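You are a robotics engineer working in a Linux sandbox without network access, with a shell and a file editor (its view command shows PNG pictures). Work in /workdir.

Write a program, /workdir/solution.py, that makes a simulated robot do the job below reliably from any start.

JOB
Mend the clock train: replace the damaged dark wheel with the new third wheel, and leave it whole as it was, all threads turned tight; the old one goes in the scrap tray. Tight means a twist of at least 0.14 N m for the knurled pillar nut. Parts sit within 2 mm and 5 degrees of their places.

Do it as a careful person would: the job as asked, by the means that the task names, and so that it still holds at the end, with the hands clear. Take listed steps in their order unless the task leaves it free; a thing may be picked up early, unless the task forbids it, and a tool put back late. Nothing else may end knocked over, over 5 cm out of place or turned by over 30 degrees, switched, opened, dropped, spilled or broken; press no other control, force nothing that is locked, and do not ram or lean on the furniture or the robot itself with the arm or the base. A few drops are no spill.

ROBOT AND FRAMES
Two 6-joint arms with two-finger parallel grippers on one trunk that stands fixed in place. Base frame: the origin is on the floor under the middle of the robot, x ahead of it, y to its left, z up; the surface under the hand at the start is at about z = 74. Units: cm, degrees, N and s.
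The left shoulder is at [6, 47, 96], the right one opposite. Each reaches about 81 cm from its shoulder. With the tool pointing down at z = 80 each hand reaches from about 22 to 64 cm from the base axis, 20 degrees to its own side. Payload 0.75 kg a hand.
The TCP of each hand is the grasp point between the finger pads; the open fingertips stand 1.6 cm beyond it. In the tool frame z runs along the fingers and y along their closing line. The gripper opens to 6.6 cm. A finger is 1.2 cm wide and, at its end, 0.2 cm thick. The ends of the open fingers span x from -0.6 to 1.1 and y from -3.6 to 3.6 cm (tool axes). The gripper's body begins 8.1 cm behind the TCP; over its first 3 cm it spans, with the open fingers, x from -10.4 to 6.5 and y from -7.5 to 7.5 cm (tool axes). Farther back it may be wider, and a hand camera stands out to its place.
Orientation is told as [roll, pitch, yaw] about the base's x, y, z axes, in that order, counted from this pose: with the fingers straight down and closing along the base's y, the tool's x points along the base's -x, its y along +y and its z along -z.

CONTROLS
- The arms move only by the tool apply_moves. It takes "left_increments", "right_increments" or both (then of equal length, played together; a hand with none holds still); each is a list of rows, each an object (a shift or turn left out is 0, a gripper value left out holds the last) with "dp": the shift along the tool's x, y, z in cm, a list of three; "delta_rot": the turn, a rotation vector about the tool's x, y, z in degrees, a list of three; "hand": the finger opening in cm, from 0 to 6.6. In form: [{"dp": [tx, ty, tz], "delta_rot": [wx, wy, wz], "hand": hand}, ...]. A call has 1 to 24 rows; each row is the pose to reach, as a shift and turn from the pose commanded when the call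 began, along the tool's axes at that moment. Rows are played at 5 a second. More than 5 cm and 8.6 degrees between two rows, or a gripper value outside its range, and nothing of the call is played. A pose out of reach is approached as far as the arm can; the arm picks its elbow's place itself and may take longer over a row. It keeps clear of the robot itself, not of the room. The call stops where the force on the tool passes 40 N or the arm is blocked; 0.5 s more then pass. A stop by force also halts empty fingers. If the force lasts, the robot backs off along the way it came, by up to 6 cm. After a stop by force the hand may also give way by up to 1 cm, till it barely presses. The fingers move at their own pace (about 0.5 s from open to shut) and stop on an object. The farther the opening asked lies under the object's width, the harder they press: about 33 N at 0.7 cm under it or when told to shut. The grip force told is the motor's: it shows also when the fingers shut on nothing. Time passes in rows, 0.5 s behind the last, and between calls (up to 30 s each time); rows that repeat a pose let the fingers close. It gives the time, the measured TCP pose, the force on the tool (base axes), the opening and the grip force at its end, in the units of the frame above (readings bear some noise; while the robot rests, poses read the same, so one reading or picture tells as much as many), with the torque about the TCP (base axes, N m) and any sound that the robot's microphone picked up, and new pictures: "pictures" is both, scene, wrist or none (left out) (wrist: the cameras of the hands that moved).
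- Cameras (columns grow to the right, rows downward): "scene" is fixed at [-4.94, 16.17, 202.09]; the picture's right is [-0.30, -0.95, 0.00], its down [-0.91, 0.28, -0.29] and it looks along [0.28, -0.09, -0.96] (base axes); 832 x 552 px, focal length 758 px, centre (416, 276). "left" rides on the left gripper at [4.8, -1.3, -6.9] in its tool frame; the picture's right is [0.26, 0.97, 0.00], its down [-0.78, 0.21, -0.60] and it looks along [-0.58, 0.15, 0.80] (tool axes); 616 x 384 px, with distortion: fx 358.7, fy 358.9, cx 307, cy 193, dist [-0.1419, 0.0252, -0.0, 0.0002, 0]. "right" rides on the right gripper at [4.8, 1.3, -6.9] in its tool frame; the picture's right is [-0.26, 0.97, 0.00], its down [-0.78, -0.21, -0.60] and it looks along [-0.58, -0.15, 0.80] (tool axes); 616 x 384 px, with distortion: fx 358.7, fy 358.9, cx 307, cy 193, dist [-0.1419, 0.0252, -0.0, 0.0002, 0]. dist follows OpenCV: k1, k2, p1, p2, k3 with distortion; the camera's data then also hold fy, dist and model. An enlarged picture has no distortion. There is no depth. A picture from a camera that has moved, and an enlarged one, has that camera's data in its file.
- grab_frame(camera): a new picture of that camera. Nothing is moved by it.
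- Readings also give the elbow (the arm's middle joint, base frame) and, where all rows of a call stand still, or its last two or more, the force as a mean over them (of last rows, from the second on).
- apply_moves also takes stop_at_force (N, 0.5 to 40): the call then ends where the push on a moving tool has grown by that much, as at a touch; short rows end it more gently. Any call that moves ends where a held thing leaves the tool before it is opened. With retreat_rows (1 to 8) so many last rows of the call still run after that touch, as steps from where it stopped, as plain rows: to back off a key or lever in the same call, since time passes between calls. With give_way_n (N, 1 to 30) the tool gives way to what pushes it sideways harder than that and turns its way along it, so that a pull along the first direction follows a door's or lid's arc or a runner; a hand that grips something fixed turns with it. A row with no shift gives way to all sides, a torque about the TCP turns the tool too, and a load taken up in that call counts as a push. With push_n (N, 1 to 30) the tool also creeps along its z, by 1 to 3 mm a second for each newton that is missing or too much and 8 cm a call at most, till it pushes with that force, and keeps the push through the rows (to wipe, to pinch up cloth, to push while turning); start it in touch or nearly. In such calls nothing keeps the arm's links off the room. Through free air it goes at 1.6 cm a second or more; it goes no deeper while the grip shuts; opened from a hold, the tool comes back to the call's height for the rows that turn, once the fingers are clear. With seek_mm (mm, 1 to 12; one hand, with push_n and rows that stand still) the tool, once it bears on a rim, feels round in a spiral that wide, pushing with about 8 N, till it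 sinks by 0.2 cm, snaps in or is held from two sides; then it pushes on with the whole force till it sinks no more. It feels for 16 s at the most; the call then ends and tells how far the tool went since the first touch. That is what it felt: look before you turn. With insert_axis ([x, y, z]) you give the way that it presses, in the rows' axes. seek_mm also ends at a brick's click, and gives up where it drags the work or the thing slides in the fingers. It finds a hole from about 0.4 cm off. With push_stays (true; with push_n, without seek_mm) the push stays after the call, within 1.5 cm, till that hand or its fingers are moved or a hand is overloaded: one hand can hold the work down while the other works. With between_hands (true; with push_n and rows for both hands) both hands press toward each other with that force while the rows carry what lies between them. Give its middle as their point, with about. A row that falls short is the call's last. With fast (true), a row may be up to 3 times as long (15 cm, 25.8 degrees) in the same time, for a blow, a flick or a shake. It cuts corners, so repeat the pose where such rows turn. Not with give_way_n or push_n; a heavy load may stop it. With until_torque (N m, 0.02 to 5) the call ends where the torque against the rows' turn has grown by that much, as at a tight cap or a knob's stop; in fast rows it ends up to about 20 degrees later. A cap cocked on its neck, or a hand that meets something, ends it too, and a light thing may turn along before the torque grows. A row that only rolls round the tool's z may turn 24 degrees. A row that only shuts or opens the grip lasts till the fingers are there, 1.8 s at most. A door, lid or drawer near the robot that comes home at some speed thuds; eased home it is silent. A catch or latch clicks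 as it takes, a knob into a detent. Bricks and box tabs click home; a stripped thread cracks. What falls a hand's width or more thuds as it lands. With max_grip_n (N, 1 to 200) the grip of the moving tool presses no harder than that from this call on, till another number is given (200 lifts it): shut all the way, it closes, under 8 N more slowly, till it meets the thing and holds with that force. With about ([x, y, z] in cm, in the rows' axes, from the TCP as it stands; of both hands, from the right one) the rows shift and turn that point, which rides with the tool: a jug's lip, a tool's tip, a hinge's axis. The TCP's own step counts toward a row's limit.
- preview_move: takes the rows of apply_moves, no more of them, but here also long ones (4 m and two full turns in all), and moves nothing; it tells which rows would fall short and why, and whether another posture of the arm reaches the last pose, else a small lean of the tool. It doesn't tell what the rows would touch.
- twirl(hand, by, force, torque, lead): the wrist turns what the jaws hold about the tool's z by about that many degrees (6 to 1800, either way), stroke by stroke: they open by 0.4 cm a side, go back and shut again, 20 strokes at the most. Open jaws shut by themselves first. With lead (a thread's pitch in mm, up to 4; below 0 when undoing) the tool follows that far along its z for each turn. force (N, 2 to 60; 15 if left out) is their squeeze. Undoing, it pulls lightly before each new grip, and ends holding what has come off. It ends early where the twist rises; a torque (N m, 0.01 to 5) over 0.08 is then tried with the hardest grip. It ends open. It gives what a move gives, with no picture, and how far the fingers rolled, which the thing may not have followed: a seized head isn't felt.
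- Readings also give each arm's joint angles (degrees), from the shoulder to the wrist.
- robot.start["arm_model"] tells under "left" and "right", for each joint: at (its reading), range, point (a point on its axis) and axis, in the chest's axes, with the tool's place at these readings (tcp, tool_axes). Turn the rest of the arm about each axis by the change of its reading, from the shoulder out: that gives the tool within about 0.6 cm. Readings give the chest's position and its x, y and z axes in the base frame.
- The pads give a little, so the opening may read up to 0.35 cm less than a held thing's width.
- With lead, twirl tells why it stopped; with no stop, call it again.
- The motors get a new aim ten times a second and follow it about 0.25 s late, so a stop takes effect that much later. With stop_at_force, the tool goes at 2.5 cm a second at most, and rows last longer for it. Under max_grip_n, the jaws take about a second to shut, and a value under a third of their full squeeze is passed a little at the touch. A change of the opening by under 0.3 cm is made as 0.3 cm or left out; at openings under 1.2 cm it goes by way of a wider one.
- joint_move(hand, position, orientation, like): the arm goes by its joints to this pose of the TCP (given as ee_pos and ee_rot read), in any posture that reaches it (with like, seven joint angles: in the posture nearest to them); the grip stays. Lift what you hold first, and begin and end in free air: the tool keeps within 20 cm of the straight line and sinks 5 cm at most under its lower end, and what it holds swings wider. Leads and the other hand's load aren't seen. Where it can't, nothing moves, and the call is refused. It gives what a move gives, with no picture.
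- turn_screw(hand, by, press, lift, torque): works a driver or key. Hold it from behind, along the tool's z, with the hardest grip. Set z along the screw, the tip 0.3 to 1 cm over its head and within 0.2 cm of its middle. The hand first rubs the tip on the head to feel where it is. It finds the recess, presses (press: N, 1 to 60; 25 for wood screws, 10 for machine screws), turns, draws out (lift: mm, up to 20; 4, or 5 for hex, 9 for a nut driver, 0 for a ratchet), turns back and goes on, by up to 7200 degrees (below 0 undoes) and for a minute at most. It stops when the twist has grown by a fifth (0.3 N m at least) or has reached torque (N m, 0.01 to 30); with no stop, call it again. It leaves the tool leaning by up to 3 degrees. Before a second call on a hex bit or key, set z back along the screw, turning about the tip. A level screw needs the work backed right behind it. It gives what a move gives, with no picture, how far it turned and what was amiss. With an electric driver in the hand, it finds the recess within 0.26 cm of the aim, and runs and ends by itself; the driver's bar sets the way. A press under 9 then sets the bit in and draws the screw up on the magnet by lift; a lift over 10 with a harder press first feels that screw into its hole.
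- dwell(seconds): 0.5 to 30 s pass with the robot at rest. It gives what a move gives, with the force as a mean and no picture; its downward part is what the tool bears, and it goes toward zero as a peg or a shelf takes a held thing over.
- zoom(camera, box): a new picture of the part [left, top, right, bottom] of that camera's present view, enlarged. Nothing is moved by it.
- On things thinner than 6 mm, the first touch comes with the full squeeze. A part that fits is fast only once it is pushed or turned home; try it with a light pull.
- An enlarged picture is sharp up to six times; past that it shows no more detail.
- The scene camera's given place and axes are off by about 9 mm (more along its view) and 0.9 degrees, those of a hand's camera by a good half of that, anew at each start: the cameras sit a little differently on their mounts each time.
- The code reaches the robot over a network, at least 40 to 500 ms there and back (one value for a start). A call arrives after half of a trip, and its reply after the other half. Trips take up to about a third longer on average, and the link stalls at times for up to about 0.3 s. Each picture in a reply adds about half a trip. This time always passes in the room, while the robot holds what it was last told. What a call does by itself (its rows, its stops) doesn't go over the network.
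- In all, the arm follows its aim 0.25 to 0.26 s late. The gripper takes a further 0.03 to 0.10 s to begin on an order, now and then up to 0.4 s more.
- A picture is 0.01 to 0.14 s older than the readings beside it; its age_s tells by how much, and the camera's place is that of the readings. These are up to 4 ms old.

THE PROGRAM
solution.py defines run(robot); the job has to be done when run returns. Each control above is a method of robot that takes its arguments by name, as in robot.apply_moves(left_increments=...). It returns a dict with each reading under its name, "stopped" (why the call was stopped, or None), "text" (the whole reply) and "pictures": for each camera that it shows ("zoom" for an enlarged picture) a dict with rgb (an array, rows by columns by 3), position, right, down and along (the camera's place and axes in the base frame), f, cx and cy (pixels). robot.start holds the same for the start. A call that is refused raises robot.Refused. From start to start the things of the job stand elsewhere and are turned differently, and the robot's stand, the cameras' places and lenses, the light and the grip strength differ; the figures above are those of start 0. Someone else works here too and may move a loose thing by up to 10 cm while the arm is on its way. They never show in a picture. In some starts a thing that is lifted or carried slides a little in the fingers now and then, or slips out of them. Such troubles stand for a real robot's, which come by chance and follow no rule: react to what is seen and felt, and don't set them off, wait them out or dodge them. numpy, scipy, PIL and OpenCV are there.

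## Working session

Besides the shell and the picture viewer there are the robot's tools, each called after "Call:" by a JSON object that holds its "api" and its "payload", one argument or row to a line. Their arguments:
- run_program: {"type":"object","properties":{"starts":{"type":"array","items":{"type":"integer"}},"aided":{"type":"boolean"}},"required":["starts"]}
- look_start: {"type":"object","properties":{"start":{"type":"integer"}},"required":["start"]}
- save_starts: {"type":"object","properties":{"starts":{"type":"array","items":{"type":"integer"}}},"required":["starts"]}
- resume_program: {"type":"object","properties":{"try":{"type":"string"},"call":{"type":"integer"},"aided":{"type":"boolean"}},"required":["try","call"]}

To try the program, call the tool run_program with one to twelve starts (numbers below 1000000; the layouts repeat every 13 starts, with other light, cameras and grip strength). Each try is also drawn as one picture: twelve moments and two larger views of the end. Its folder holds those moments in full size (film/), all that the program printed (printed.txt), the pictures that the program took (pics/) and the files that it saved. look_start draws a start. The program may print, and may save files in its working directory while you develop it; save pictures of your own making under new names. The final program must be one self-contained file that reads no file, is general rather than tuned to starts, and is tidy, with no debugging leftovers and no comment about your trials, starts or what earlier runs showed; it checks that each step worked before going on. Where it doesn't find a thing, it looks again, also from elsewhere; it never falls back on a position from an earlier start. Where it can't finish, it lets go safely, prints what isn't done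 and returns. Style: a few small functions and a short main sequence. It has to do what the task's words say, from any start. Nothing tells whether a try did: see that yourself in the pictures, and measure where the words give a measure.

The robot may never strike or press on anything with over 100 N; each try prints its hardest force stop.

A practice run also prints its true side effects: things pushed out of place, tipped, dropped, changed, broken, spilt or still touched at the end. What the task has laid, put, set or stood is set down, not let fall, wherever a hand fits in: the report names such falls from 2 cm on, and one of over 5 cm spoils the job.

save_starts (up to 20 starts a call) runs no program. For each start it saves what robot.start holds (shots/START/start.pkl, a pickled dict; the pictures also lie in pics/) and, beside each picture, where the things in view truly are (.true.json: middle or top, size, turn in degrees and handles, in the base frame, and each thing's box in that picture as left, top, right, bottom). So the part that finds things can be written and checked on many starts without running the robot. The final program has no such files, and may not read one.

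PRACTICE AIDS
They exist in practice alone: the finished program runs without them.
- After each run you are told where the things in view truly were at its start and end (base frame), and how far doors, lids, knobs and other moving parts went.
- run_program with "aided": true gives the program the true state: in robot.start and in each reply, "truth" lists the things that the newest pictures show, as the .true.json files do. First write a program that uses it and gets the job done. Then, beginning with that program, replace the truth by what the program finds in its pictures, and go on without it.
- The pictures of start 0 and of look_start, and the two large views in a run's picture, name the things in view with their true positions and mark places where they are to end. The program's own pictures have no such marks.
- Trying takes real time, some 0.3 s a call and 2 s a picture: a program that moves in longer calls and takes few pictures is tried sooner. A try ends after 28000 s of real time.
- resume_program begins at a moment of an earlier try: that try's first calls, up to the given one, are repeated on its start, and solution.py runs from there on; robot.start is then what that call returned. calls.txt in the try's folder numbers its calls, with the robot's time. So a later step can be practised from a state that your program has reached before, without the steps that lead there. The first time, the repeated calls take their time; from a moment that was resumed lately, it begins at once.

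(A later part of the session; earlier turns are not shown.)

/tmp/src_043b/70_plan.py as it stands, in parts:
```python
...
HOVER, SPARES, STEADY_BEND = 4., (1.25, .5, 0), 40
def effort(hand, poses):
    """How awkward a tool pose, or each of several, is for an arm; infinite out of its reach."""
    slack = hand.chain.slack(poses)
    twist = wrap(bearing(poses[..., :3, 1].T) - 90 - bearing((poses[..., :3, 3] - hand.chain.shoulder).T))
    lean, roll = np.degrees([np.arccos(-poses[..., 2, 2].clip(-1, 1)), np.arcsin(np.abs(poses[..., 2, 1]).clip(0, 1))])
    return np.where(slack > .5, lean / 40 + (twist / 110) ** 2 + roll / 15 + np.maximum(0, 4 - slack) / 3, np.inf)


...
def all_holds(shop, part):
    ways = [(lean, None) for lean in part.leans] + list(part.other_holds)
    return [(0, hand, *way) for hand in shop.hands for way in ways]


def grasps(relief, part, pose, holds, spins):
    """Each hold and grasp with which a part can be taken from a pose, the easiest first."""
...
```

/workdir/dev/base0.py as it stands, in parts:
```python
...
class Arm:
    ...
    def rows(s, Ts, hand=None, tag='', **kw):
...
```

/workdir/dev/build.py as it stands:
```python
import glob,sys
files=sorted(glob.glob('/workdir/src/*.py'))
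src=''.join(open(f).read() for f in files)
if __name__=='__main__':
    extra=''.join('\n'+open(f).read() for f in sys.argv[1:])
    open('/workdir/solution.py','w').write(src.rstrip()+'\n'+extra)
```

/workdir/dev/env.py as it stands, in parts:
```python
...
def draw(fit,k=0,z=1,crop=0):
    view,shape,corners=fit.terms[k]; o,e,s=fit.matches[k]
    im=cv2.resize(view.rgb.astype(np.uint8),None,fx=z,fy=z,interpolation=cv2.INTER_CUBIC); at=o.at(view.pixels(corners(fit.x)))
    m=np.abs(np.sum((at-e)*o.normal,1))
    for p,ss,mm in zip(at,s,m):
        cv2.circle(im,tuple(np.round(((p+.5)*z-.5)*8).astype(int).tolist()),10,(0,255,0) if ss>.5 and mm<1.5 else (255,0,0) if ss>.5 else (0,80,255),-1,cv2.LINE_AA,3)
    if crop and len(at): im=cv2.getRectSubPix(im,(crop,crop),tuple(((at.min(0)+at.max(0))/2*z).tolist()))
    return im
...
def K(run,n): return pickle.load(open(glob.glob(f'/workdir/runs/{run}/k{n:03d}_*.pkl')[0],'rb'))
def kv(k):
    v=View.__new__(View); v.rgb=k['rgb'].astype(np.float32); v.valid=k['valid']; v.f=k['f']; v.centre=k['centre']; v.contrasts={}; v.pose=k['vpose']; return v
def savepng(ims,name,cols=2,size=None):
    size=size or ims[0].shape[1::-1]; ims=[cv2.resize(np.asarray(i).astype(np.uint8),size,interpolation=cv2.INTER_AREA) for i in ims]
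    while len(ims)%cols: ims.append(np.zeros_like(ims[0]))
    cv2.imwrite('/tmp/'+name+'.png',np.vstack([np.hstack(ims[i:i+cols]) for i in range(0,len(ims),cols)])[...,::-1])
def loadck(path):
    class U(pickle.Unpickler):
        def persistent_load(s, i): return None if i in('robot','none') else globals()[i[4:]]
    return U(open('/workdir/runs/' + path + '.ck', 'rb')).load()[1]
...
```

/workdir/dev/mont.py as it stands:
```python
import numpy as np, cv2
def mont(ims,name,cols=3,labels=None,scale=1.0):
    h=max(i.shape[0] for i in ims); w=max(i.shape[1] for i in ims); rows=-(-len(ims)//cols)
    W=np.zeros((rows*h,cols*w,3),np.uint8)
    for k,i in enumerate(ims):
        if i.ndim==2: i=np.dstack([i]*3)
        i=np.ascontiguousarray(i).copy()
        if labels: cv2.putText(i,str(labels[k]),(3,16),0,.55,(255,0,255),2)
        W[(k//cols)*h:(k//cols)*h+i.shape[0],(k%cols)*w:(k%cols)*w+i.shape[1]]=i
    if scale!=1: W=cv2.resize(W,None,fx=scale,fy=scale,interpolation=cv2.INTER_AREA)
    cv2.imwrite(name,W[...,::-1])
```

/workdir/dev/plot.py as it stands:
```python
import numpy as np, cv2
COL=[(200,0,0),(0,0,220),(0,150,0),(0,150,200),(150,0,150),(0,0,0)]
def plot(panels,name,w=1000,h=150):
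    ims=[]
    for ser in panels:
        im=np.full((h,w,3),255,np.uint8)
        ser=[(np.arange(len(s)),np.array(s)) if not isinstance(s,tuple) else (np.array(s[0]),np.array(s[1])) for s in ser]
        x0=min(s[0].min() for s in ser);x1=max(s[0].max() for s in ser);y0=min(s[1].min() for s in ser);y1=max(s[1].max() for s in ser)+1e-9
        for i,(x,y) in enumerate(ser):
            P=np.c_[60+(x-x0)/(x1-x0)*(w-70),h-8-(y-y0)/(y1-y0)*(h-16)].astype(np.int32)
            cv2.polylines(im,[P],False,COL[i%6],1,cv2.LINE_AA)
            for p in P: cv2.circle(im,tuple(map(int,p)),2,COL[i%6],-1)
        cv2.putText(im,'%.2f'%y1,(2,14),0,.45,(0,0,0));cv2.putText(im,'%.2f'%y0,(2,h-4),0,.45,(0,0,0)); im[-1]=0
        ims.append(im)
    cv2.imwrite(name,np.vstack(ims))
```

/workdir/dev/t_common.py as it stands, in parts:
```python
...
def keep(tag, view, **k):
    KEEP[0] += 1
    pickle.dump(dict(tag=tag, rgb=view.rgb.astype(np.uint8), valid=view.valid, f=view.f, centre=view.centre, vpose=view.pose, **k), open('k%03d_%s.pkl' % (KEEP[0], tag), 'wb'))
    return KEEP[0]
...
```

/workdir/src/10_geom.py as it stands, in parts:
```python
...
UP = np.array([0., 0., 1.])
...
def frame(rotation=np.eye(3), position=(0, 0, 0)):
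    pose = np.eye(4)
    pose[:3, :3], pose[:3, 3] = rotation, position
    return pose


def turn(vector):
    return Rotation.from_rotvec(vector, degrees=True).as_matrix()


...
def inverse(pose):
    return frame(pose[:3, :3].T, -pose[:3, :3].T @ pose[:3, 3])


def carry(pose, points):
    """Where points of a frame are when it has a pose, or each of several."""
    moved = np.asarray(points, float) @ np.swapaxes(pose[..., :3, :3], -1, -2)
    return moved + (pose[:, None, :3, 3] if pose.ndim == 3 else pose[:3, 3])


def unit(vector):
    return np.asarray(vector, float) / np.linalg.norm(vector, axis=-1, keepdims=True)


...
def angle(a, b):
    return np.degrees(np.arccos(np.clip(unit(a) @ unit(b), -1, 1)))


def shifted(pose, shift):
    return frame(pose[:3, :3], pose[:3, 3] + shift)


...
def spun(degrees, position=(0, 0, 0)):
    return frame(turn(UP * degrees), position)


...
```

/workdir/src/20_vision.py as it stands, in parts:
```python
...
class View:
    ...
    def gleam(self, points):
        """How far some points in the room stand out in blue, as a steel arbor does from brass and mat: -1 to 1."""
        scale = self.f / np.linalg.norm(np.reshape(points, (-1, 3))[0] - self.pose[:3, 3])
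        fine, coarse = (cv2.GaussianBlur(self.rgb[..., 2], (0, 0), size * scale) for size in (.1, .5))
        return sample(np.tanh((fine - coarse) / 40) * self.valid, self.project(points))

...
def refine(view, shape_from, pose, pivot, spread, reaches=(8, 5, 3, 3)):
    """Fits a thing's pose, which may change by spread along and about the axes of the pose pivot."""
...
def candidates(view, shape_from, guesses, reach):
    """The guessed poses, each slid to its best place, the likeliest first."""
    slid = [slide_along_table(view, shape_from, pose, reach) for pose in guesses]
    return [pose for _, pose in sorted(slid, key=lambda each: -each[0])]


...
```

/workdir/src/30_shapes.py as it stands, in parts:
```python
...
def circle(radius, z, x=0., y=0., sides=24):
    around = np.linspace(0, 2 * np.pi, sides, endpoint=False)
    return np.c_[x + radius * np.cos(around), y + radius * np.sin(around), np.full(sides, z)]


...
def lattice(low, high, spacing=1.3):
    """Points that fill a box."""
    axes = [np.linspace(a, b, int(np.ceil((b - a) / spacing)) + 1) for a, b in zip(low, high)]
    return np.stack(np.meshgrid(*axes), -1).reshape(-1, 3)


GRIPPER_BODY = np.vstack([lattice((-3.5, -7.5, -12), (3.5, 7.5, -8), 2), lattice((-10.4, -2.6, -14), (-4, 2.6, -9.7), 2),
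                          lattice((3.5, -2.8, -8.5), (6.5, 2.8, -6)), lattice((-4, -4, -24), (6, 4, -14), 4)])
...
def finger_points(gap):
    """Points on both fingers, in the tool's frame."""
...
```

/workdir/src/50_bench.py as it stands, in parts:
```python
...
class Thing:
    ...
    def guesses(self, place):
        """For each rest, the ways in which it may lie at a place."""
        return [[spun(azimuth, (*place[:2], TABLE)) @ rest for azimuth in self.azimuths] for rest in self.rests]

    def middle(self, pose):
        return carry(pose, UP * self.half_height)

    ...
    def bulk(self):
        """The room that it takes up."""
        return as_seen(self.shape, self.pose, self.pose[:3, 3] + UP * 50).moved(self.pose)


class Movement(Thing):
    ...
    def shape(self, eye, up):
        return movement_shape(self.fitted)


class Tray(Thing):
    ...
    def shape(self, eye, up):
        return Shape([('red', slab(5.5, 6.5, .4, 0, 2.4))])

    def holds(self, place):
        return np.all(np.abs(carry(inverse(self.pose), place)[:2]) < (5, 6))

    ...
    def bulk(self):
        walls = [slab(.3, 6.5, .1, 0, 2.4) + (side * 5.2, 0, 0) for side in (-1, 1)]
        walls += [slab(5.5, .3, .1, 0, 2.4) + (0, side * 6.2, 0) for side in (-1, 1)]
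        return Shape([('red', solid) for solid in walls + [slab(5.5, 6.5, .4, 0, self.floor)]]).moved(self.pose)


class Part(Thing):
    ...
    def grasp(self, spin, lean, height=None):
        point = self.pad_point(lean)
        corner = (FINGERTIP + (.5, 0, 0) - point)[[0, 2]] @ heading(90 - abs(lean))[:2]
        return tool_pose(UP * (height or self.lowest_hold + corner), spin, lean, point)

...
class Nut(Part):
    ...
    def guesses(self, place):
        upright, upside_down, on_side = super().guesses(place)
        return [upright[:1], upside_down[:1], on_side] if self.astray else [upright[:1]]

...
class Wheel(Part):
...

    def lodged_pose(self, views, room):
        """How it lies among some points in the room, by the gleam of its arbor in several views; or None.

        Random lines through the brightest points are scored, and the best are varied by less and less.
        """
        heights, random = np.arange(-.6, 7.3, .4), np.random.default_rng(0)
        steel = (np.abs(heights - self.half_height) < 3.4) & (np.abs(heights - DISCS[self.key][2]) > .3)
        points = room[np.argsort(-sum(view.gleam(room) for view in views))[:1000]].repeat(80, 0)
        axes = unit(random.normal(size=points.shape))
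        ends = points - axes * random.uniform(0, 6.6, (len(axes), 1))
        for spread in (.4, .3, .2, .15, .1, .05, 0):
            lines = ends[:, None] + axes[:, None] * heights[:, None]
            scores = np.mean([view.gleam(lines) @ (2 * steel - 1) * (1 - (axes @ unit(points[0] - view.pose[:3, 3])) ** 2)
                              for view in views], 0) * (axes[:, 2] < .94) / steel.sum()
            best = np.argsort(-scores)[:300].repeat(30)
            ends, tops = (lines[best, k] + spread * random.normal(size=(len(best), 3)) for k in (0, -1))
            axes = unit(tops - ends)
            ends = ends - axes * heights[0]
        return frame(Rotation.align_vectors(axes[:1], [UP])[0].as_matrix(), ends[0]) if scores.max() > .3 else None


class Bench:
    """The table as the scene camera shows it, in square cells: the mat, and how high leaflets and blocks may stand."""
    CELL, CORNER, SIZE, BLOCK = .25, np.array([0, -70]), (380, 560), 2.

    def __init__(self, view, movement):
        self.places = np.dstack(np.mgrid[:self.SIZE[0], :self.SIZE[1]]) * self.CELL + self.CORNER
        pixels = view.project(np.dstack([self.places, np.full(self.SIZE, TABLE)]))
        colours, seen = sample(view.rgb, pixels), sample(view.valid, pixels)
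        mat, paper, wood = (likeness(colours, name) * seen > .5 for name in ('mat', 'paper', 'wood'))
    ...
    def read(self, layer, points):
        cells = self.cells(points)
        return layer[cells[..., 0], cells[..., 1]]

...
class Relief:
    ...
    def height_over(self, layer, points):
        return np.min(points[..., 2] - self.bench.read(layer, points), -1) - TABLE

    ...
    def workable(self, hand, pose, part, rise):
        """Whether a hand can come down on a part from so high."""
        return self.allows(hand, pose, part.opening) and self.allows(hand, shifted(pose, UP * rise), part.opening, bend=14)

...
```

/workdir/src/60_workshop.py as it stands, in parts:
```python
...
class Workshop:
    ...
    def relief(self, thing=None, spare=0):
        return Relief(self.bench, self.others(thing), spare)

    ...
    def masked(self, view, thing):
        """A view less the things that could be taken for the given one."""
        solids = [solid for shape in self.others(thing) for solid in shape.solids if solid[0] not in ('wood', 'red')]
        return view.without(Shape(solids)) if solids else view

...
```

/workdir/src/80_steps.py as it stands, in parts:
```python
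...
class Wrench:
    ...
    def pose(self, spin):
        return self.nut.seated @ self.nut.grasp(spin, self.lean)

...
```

View /tmp/a.png

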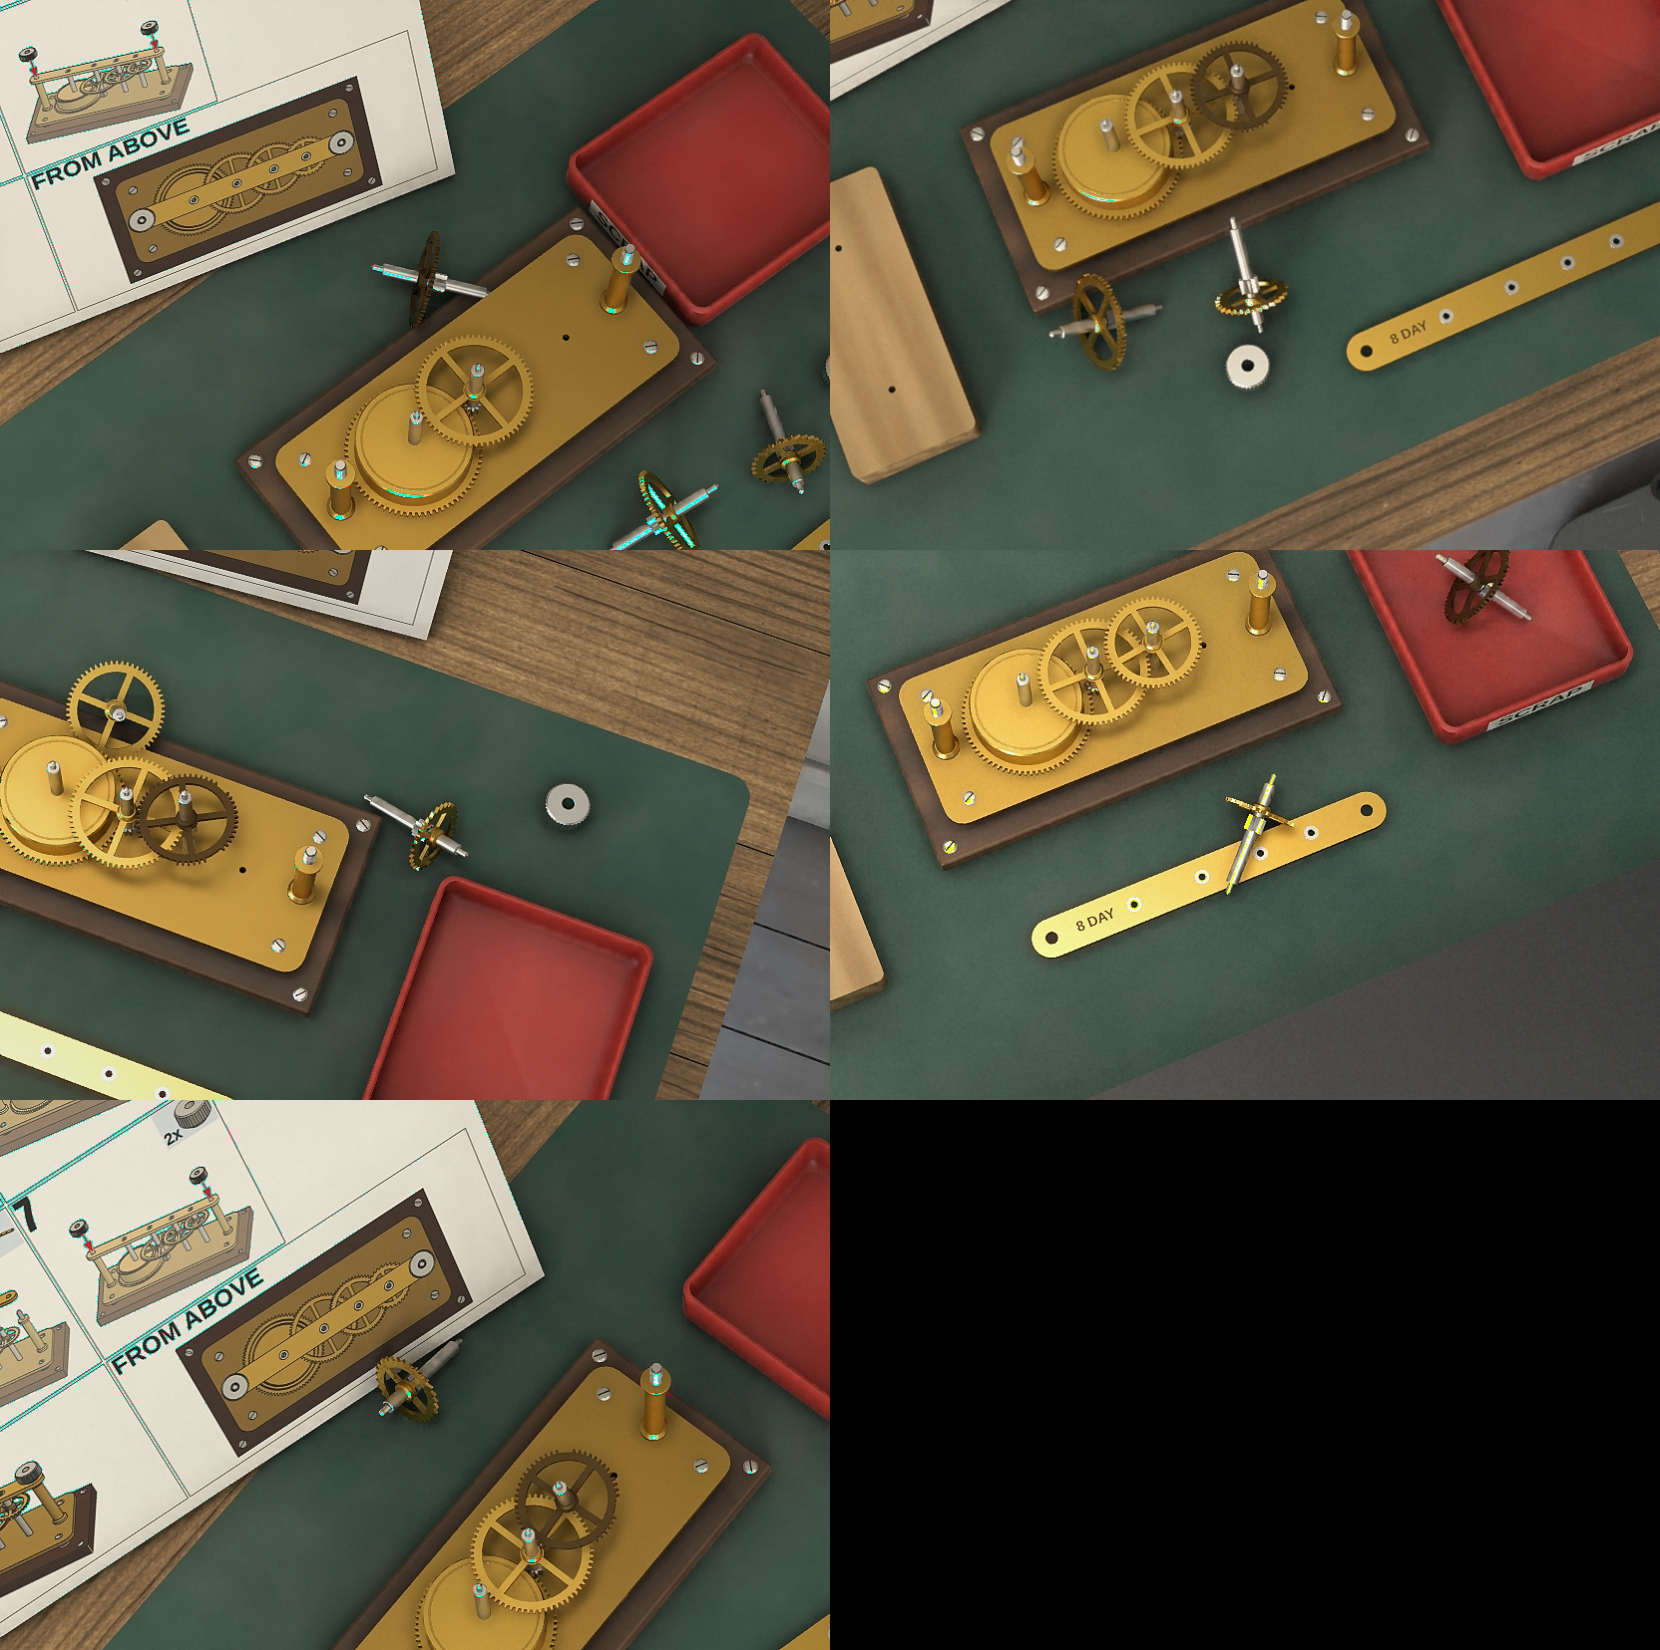

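```bash
cd /workdir
cat > /tmp/a.py <<'E'
exec(open('dev/env.py').read())
import re
for s,ck,i in ((113,'drop2',4),(114,'drop1',3),(115,'drop1',3),(119,'drop1',3)):
    w=loadck(f'044_start{s}/{ck}'); p=w.parts[i]; print(s,p.name,p.middle(p.pose),angle(p.pose[:3,2],UP),p.astray)
    for spare in (0,-.25):
      r=w.relief(p,spare); rows=[]
      for hold in all_holds(w,p):
        for spin in p.spins:
            g=p.grasp(spin,*hold[2:]); P=p.pose@g; h=hold[1]
            if effort(h,P)==np.inf: continue
            f=r.height_over(r.known,carry(P,finger_points(1.6))); b=r.height_over(r.rough,carry(P,GRIPPER_BODY))-.9-spare
            rows.append((min(f,b),f,b,h.side[0],hold[2],spin,angle(P[:3,2],-UP),r.workable(h,P,p,HOVER)))
      rows.sort(key=lambda r:-r[0]); print(' spare',spare,len(rows),'workable',sum(r[-1] for r in rows))
      for x in rows[:4]: print('   f %.1f b %.1f %s lean %d spin %d tilt %.0f %s'%x[1:])
E
python3 /tmp/a.py
```

```text
113 damaged wheel [ 50.13 -19.26  75.99] 69.68650228327596 True
 spare 0 115 workable 0
   f 1.9 b 0.4 r lean -60 spin 165 tilt 20 False
   f -1.2 b -1.1 r lean -88 spin 180 tilt 19 False
   f -1.3 b -0.9 r lean -88 spin 195 tilt 21 False
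   f -1.8 b -1.4 r lean -88 spin 165 tilt 26 False
 spare -0.25 115 workable 0
   f 1.9 b 1.2 r lean -60 spin 165 tilt 20 False
   f -0.6 b 0.1 r lean -88 spin 195 tilt 21 False
   f -0.9 b 0.2 r lean -88 spin 180 tilt 19 False
   f -1.2 b -0.6 r lean -88 spin 165 tilt 26 False
114 escape wheel [46.47 -2.16 75.53] 83.15419098427033 True
 spare 0 268 workable 12
   f 0.6 b 1.2 l lean -60 spin 165 tilt 28 True
   f 0.6 b 1.2 r lean -60 spin 165 tilt 28 True
   f 0.6 b 2.5 l lean 60 spin 345 tilt 28 True
   f 0.6 b 2.5 r lean 60 spin 345 tilt 28 True
 spare -0.25 268 workable 15
   f 1.1 b 1.5 l lean -60 spin 165 tilt 28 True
   f 1.1 b 1.5 r lean -60 spin 165 tilt 28 True
   f 0.9 b 2.8 l lean 60 spin 345 tilt 28 True
   f 0.9 b 2.8 r lean 60 spin 345 tilt 28 True
115 escape wheel [44.26 -9.2  75.32] 73.31916018786966 True
 spare 0 266 workable 0
   f -0.1 b -0.2 r lean -60 spin 135 tilt 43 False
   f -0.1 b -0.2 r lean 60 spin 315 tilt 43 False
   f 0.6 b -0.3 r lean 45 spin 315 tilt 47 False
   f -0.4 b 0.2 r lean -45 spin 150 tilt 38 False
 spare -0.25 266 workable 11
   f 1.2 b 2.8 r lean -60 spin 150 tilt 31 True
   f 1.2 b 2.7 r lean 60 spin 330 tilt 31 True
   f 0.7 b 0.4 r lean -45 spin 150 tilt 38 True
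   f 0.3 b 1.8 r lean 45 spin 330 tilt 38 True
119 escape wheel [ 55.29 -19.22  75.3 ] 72.44557045332365 True
 spare 0 77 workable 0
   f -1.2 b -6.5 r lean 88 spin 330 tilt 36 False
   f -1.2 b -6.6 r lean -88 spin 150 tilt 36 False
   f -0.9 b -6.7 r lean -105 spin 150 tilt 46 False
   f -0.9 b -7.3 r lean 105 spin 330 tilt 46 False
 spare -0.25 77 workable 0
   f -0.4 b -5.9 r lean -88 spin 150 tilt 36 False
   f -0.4 b -6.2 r lean 88 spin 330 tilt 36 False
   f -0.4 b -6.4 r lean -105 spin 150 tilt 46 False
   f -1.1 b -7.0 r lean -120 spin 150 tilt 57 False
```

```bash
cd /workdir; sed -i 's/rgb=view.rgb.astype(np.uint8), valid=view.valid, f=view.f/rgb=view.rgb.clip(0, 255).astype(np.uint8), valid=view.valid, f=view.f/' dev/t_common.py
cat > dev/lset.py <<'E'
# sets of lodge views with truth: (tag, shop, wheel, views, true middle, true tilt)
import re
def unwrap(rgb):
    rgb=rgb.astype(np.float32); return np.where((rgb<70)&(rgb.max(2,keepdims=True)>215),255,rgb).astype(np.float32)
def lsets(runs='044'):
    for d in sorted(glob.glob(f'/workdir/runs/{runs}_start*')):
        d=d.split('/')[-1]; ck=None
        for l in open(f'/workdir/runs/{d}/log.txt'):
            if l.startswith('CHECKPOINT'): ck=l.split()[1]
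            if l.startswith(' LODGED'):
                ns=eval(l[8:l.index(']')+1]); ks=[K(d,n) for n in ns]; w=loadck(f'{d}/{ck}'); p=[p for p in w.parts if p.name==ks[0]['name']][0]
                t=eval(l[l.rindex('[(array'):].replace('array','np.array'))[0]
                vs=[kv(k) for k in ks]
                if runs=='044':
                    for v,k in zip(vs,ks): v.rgb=unwrap(k['rgb'])
                yield f'{d[-3:]}/{ns[0]}',w,p,vs,t[0],t[1]
E
cat > /tmp/a.py <<'E'
exec(open('dev/env.py').read()); exec(open('dev/lset.py').read())
import inspect,textwrap
src=textwrap.dedent(build.src[build.src.index('    def lodged_pose'):build.src.index('class Bench')]).replace('if scores.max() > .3 else None',', scores.max()')
exec(src)
for tag,w,p,vs,c,tilt in lsets():
    room=carry(w.movement.pose, lattice((-13, -7.5, 1), (13, 7.5, 9), .3))
    P,s=lodged_pose(p,vs,room)
    foot, tilts = carry(p.seat, UP * p.entry), lattice((-18, -18, 0), (18, 18, 0), .7)
    tops = foot + 5.4 * turn(tilts)[..., 2]
    g=[v.gleam(tops[:, None]+ .15 * unit((v.pose[:3, 3] - foot) * [1, 1, 0]) + circle(.2, 0)).mean(1) for v in vs]; m=np.mean(g,0)
    print(tag,p.name[:3],'true',carry(inverse(w.movement.pose),c).round(1),tilt,'| score %.2f err %.1f'%(s,np.linalg.norm(p.middle(P)-c)),'| stand scene %.2f all %.2f tilt %.0f'%(g[0].max(),m.max(),np.linalg.norm(tilts[m.argmax()])),np.array([x[m.argmax()] for x in g]))
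E
python3 /tmp/a.py
```

```text
112/47 esc true [ 7.  -2.2  3.4] 70 | score 0.41 err 0.3 | stand scene 0.74 all 0.59 tilt 22 [0.71 0.9  0.16]
112/97 esc true [ 7.  -2.2  3.4] 71 | score 0.38 err 11.8 | stand scene 0.74 all 0.53 tilt 22 [0.71 0.83 0.06]
112/145 esc true [ 7.  -2.2  3.4] 71 | score 0.38 err 11.9 | stand scene 0.74 all 0.55 tilt 22 [0.71 0.79 0.16]
112/176 dam true [3.  0.1 4.9] 6 | score 0.41 err 17.7 | stand scene 0.90 all 0.90 tilt 5 [0.89 0.9  0.91]
112/226 dam true [3.  0.1 4.9] 6 | score 0.40 err 15.7 | stand scene 0.91 all 0.89 tilt 5 [0.88 0.88 0.92]
112/250 dam true [3.  0.1 4.9] 6 | score 0.42 err 18.1 | stand scene 0.91 all 0.90 tilt 6 [0.9 0.9 0.9]
113/44 esc true [ 5.5 -3.5  2.8] 84 | score 0.71 err 0.1 | stand scene 0.52 all 0.17 tilt 15 [0.02 0.02 0.48]
116/53 dam true [2.8 2.6 3.9] 58 | score 0.83 err 0.0 | stand scene 0.90 all 0.51 tilt 9 [0.55 0.04 0.82 0.79 0.34]
116/82 dam true [2.8 2.6 3.9] 58 | score 0.83 err 0.0 | stand scene 0.89 all 0.30 tilt 10 [ 0.61  0.03  0.57  0.53 -0.23]
116/157 esc true [  3.9 -10.1   1.4] 76 | score 0.32 err 9.0 | stand scene 0.22 all 0.23 tilt 9 [0.02 0.02 0.62 0.02 0.49]
116/185 esc true [  3.9 -10.1   1.4] 76 | score 0.31 err 9.0 | stand scene 0.22 all 0.22 tilt 9 [0.01 0.04 0.66 0.01 0.41]
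116/213 esc true [  3.9 -10.1   1.4] 76 | score 0.32 err 9.0 | stand scene 0.22 all 0.24 tilt 9 [0.02 0.02 0.62 0.04 0.49]
117/45 esc true [ 5.6 -0.   4.9] 0 | score 0.40 err 10.2 | stand scene 0.94 all 0.83 tilt 0 [0.93 0.74 0.78 0.86 0.87]
117/73 esc true [ 5.6 -0.   4.9] 0 | score 0.41 err 13.2 | stand scene 0.94 all 0.86 tilt 1 [0.92 0.87 0.79 0.88 0.81]
117/127 esc true [ 5.6 -0.   4.9] 0 | score 0.38 err 12.9 | stand scene 0.94 all 0.85 tilt 1 [0.94 0.83 0.77 0.89 0.81]
118/45 esc true [6.3 0.4 5. ] 16 | score 0.60 err 8.2 | stand scene 0.88 all 0.77 tilt 16 [0.85 0.79 0.79 0.71 0.7 ]
118/73 esc true [6.3 0.4 5. ] 16 | score 0.61 err 8.7 | stand scene 0.88 all 0.76 tilt 17 [0.85 0.7  0.72 0.8  0.71]
118/101 esc true [6.3 0.4 5. ] 16 | score 0.60 err 8.2 | stand scene 0.88 all 0.76 tilt 16 [0.85 0.75 0.8  0.75 0.64]
120/44 esc true [6.5 1.3 3.4] 70 | score 0.76 err 0.3 | stand scene 0.86 all 0.72 tilt 17 [0.74 0.73 0.7 ]
120/75 dam true [ 2.8 -0.1  4.9] 0 | score 0.43 err 3.3 | stand scene 0.97 all 0.93 tilt 1 [0.97 0.91 0.91]
120/99 dam true [ 2.8 -0.1  4.9] 0 | score 0.44 err 3.3 | stand scene 0.97 all 0.92 tilt 1 [0.97 0.87 0.93]
120/123 dam true [ 2.8 -0.1  4.9] 0 | score 0.46 err 3.4 | stand scene 0.97 all 0.94 tilt 1 [0.97 0.92 0.93]
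121/45 esc true [5.6 0.  4.9] 0 | score 0.35 err 3.2 | stand scene 0.94 all 0.87 tilt 0 [0.94 0.8  0.89 0.87 0.85]
121/79 esc true [5.6 0.  4.9] 0 | score 0.35 err 3.2 | stand scene 0.94 all 0.88 tilt 0 [0.94 0.8  0.94 0.87 0.85]
121/131 esc true [5.6 0.  4.9] 0 | score 0.34 err 3.1 | stand scene 0.94 all 0.86 tilt 0 [0.94 0.8  0.86 0.93 0.79]
122/45 esc true [7.8 3.1 2.8] 84 | score 0.63 err 0.1 | stand scene 0.74 all 0.33 tilt 25 [0.74 0.04 0.12 0.72 0.02]
122/97 esc true [7.8 3.1 2.7] 85 | score 0.63 err 0.2 | stand scene 0.63 all 0.29 tilt 25 [0.63 0.04 0.14 0.61 0.02]
122/149 esc true [7.8 3.1 2.7] 85 | score 0.64 err 0.2 | stand scene 0.64 all 0.31 tilt 25 [0.64 0.04 0.15 0.7  0.  ]
123/46 esc true [5.6 0.  4.9] 0 | score 0.36 err 12.6 | stand scene 0.94 all 0.85 tilt 0 [0.91 0.84 0.88 0.82 0.79]
123/100 esc true [5.6 0.  4.9] 0 | score 0.36 err 3.1 | stand scene 0.94 all 0.85 tilt 0 [0.91 0.78 0.87 0.85 0.85]
123/154 esc true [5.6 0.  4.9] 0 | score 0.35 err 3.1 | stand scene 0.94 all 0.83 tilt 0 [0.91 0.68 0.86 0.86 0.85]
```

```bash
cd /workdir; cat > /tmp/a.py <<'E'
exec(open('dev/env.py').read())
w=loadck('044_start114/drop1'); p=w.parts[3]; p.astray=True
ims=[]
for n in (80,82,84):
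    k=K('044_start114',n); v=w.masked(kv(k),p); spread=[.8,.8,.6,*p.wobble]; middle=p.shape(UP*50,UP).points.mean(0)
    for rank,poses in enumerate(p.guesses(k['place'])):
        fs=[refine(v,p.shape,pose,frame(position=carry(pose,middle)),spread,(12,8,5,3,3)) for pose in candidates(v,p.shape,poses,3)[:4 if rank==0 else 2]]
        print(n,rank,[(round(f.merit),round(f.support,2),round(angle(f.pose[:3,2],UP))) for f in fs])
        if rank<2: ims.append(draw(max(fs,key=lambda f:f.merit),0,3,500))
savepng(ims,'a',3)
E
python3 /tmp/a.py; grep -h "spot k.*wheel False" runs/0[34]*/log.txt | awk '{s=$(NF-4); n=$(NF-2); if (s>0.7 && n>44) print}' | wc -l;  grep  "spot k.*wheel False" runs/0[34]*/log.txt | awk '{s=$(NF-4); n=$(NF-2); if (s*n>43) print}' | cut -c6-130 | head -60
```

```text
80 0 [(16, 0.42, 72), (8, 0.28, 71), (43, 0.57, 83), (15, 0.42, 71)]
80 1 [(57, 0.65, 126), (57, 0.65, 126)]
80 2 [(10, 0.29, 38), (14, 0.34, 43)]
80 3 [(27, 0.48, 55), (26, 0.47, 55)]
82 0 [(3, 0.14, 71), (9, 0.22, 85), (22, 0.39, 52), (3, 0.14, 74)]
82 1 [(92, 0.8, 130), (96, 0.82, 130)]
82 2 [(4, 0.16, 29), (5, 0.17, 37)]
82 3 [(16, 0.32, 49), (18, 0.34, 49)]
84 0 [(2, 0.14, 69), (2, 0.12, 71), (1, 0.13, 71), (1, 0.12, 69)]
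84 1 [(18, 0.58, 127), (17, 0.56, 127)]
84 2 [(0, 0.04, 27), (0, 0.03, 25)]
84 3 [(6, 0.25, 45), (7, 0.26, 45)]
17
041_start11/log.txt:  spot k16 new wheel False [46.06  7.78 77.22] az -143 tilt 28 sup 0.80 n 54 cpu 0.5
044_start116/log.txt:  spot k134 escape wheel False [28.27 -0.82 75.2 ] az -46 tilt 72 sup 0.81 n 57 cpu 0.5
044_start116/log.txt:  spot k135 escape wheel False [28.27 -0.81 75.22] az -47 tilt 73 sup 0.80 n 56 cpu 0.5
044_start116/log.txt:  spot k139 escape wheel False [28.26 -0.81 75.25] az -46 tilt 72 sup 0.85 n 57 cpu 0.6
044_start116/log.txt:  spot k140 escape wheel False [28.28 -0.82 75.18] az -47 tilt 73 sup 0.79 n 56 cpu 0.6
044_start116/log.txt:  spot k162 escape wheel False [28.27 -0.81 75.21] az -47 tilt 73 sup 0.81 n 56 cpu 0.6
044_start116/log.txt:  spot k163 escape wheel False [28.26 -0.81 75.22] az -46 tilt 73 sup 0.83 n 58 cpu 0.6
044_start116/log.txt:  spot k167 escape wheel False [28.28 -0.82 75.2 ] az -47 tilt 72 sup 0.82 n 56 cpu 0.6
044_start116/log.txt:  spot k168 escape wheel False [28.28 -0.82 75.18] az -47 tilt 72 sup 0.80 n 56 cpu 0.6
044_start116/log.txt:  spot k190 escape wheel False [28.27 -0.82 75.2 ] az -47 tilt 72 sup 0.83 n 58 cpu 0.6
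044_start116/log.txt:  spot k191 escape wheel False [28.27 -0.81 75.19] az -46 tilt 73 sup 0.83 n 58 cpu 0.6
044_start116/log.txt:  spot k194 escape wheel False [28.27 -0.82 75.21] az -47 tilt 72 sup 0.83 n 57 cpu 0.6
```

View /tmp/a.png

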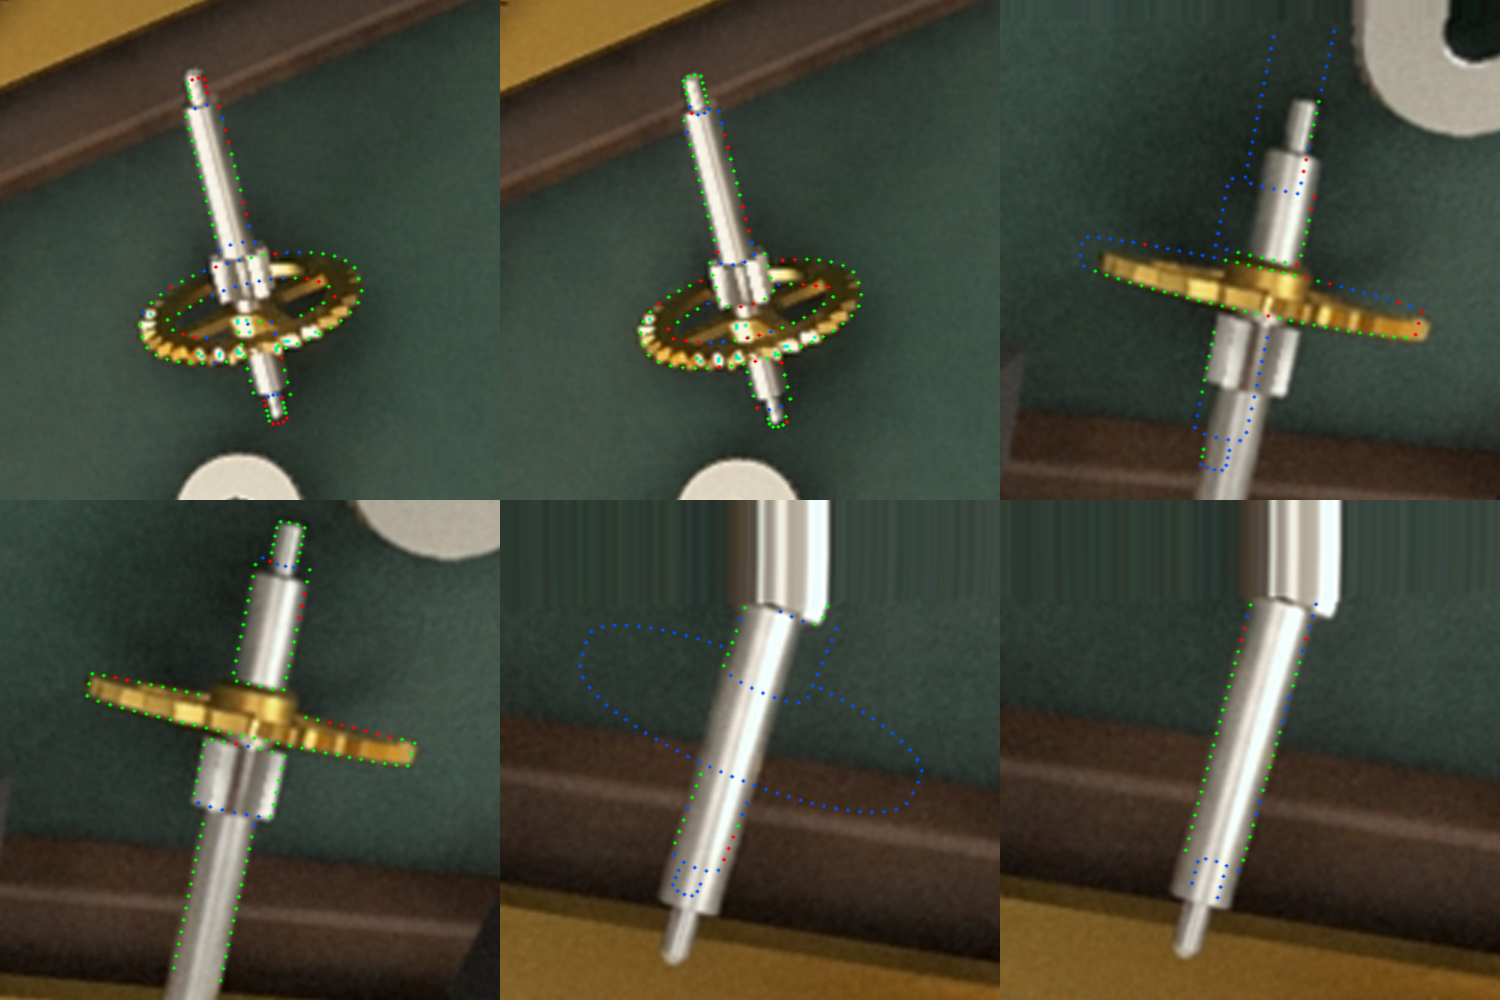

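```bash
cd /workdir; cat > dev/wdrop.py <<'E'
# share of wheels dropped near the movement that have a first move
exec(open('dev/env.py').read())
def cases(n=30):
    rng=np.random.default_rng(0)
    for s in range(112,124):
        w=loadck(f'044_start{s}/take_out2')
        for i in (3,4):
            p=w.parts[i]; p.fitted=False; p.astray=True; c=0
            if i==4: w.parts[3].pose=shifted(w.parts[3].pose,[0,100,0])
            r=w.relief(p,-.25)
            while c<n//2:
                at=carry(w.movement.pose,[rng.normal(4.5,5),rng.choice([-1,1])*(5.5+abs(rng.normal(0,4))),0])
                p.pose=spun(rng.uniform(0,360),at)@p.rests[int(rng.random()<.2)]
                pts=p.bulk.points
                if r.height_over(r.known,pts)<-.4 or w.tray.holds(at): continue
                c+=1; yield s,w,p
if __name__=='__main__':
    base=list(Wheel.other_holds); more=[(way*l,h) for l,h in ((75,None),(88,5.5)) for way in (-1,1)]; more2=[(way*l,h) for l,h in ((72,1.3),(55,1.3),(10,None)) for way in (-1,1)]
    res=[]
    for s,w,p in cases():
        row=[]
        for oh,spare in ((base,0),(base,-.25),(base+more,-.25),(base+more+more2,-.25)):
            Wheel.other_holds=oh
            row.append(any(row) or any(True for _ in grasps(w.relief(p,spare),p,p.pose,all_holds(w,p),p.spins)))
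        res.append([s%13,*carry(inverse(w.movement.pose),p.middle(p.pose))[:2],*row])
    R=np.array(res,float); print(R[:,3:].mean(0)); print('near',R[R[:,2]<0,3:].mean(0),'far',R[R[:,2]>0,3:].mean(0))
    for l in np.unique(R[:,0]): print(int(l),R[R[:,0]==l,3:].mean(0))
    print(R[R[:,-1]==0,:3].round(0).astype(int).tolist())
E
time python3 dev/wdrop.py
```

```text
[0.85 0.89 0.95 0.95]
near [0.99 1.   1.   1.  ] far [0.78 0.84 0.92 0.93]
0 [0.73 0.87 0.9  0.93]
1 [0.97 1.   1.   1.  ]
2 [0.6  0.63 0.73 0.73]
3 [0.9 0.9 1.  1. ]
4 [0.9  0.93 0.97 0.97]
5 [0.93 0.93 1.   1.  ]
6 [0.97 0.97 1.   1.  ]
8 [0.9  0.93 0.97 0.97]
9 [0.77 0.87 0.97 0.97]
10 [0.67 0.73 0.87 0.87]
11 [0.97 0.97 1.   1.  ]
12 [0.93 0.97 1.   1.  ]
[[8, -15, 7], [9, 7, 10], [10, 4, 9], [10, -1, 10], [10, -4, 9], [10, -1, 9], [0, 2, 9], [0, -6, 10], [2, -2, 11], [2, -1, 11], [2, -2, 12], [2, 12, 7], [2, 6, 8], [2, -1, 11], [2, 3, 9], [2, 5, 10], [4, 5, 14]]
real	0m18.553s
user	0m18.566s
sys	0m0.120s
```

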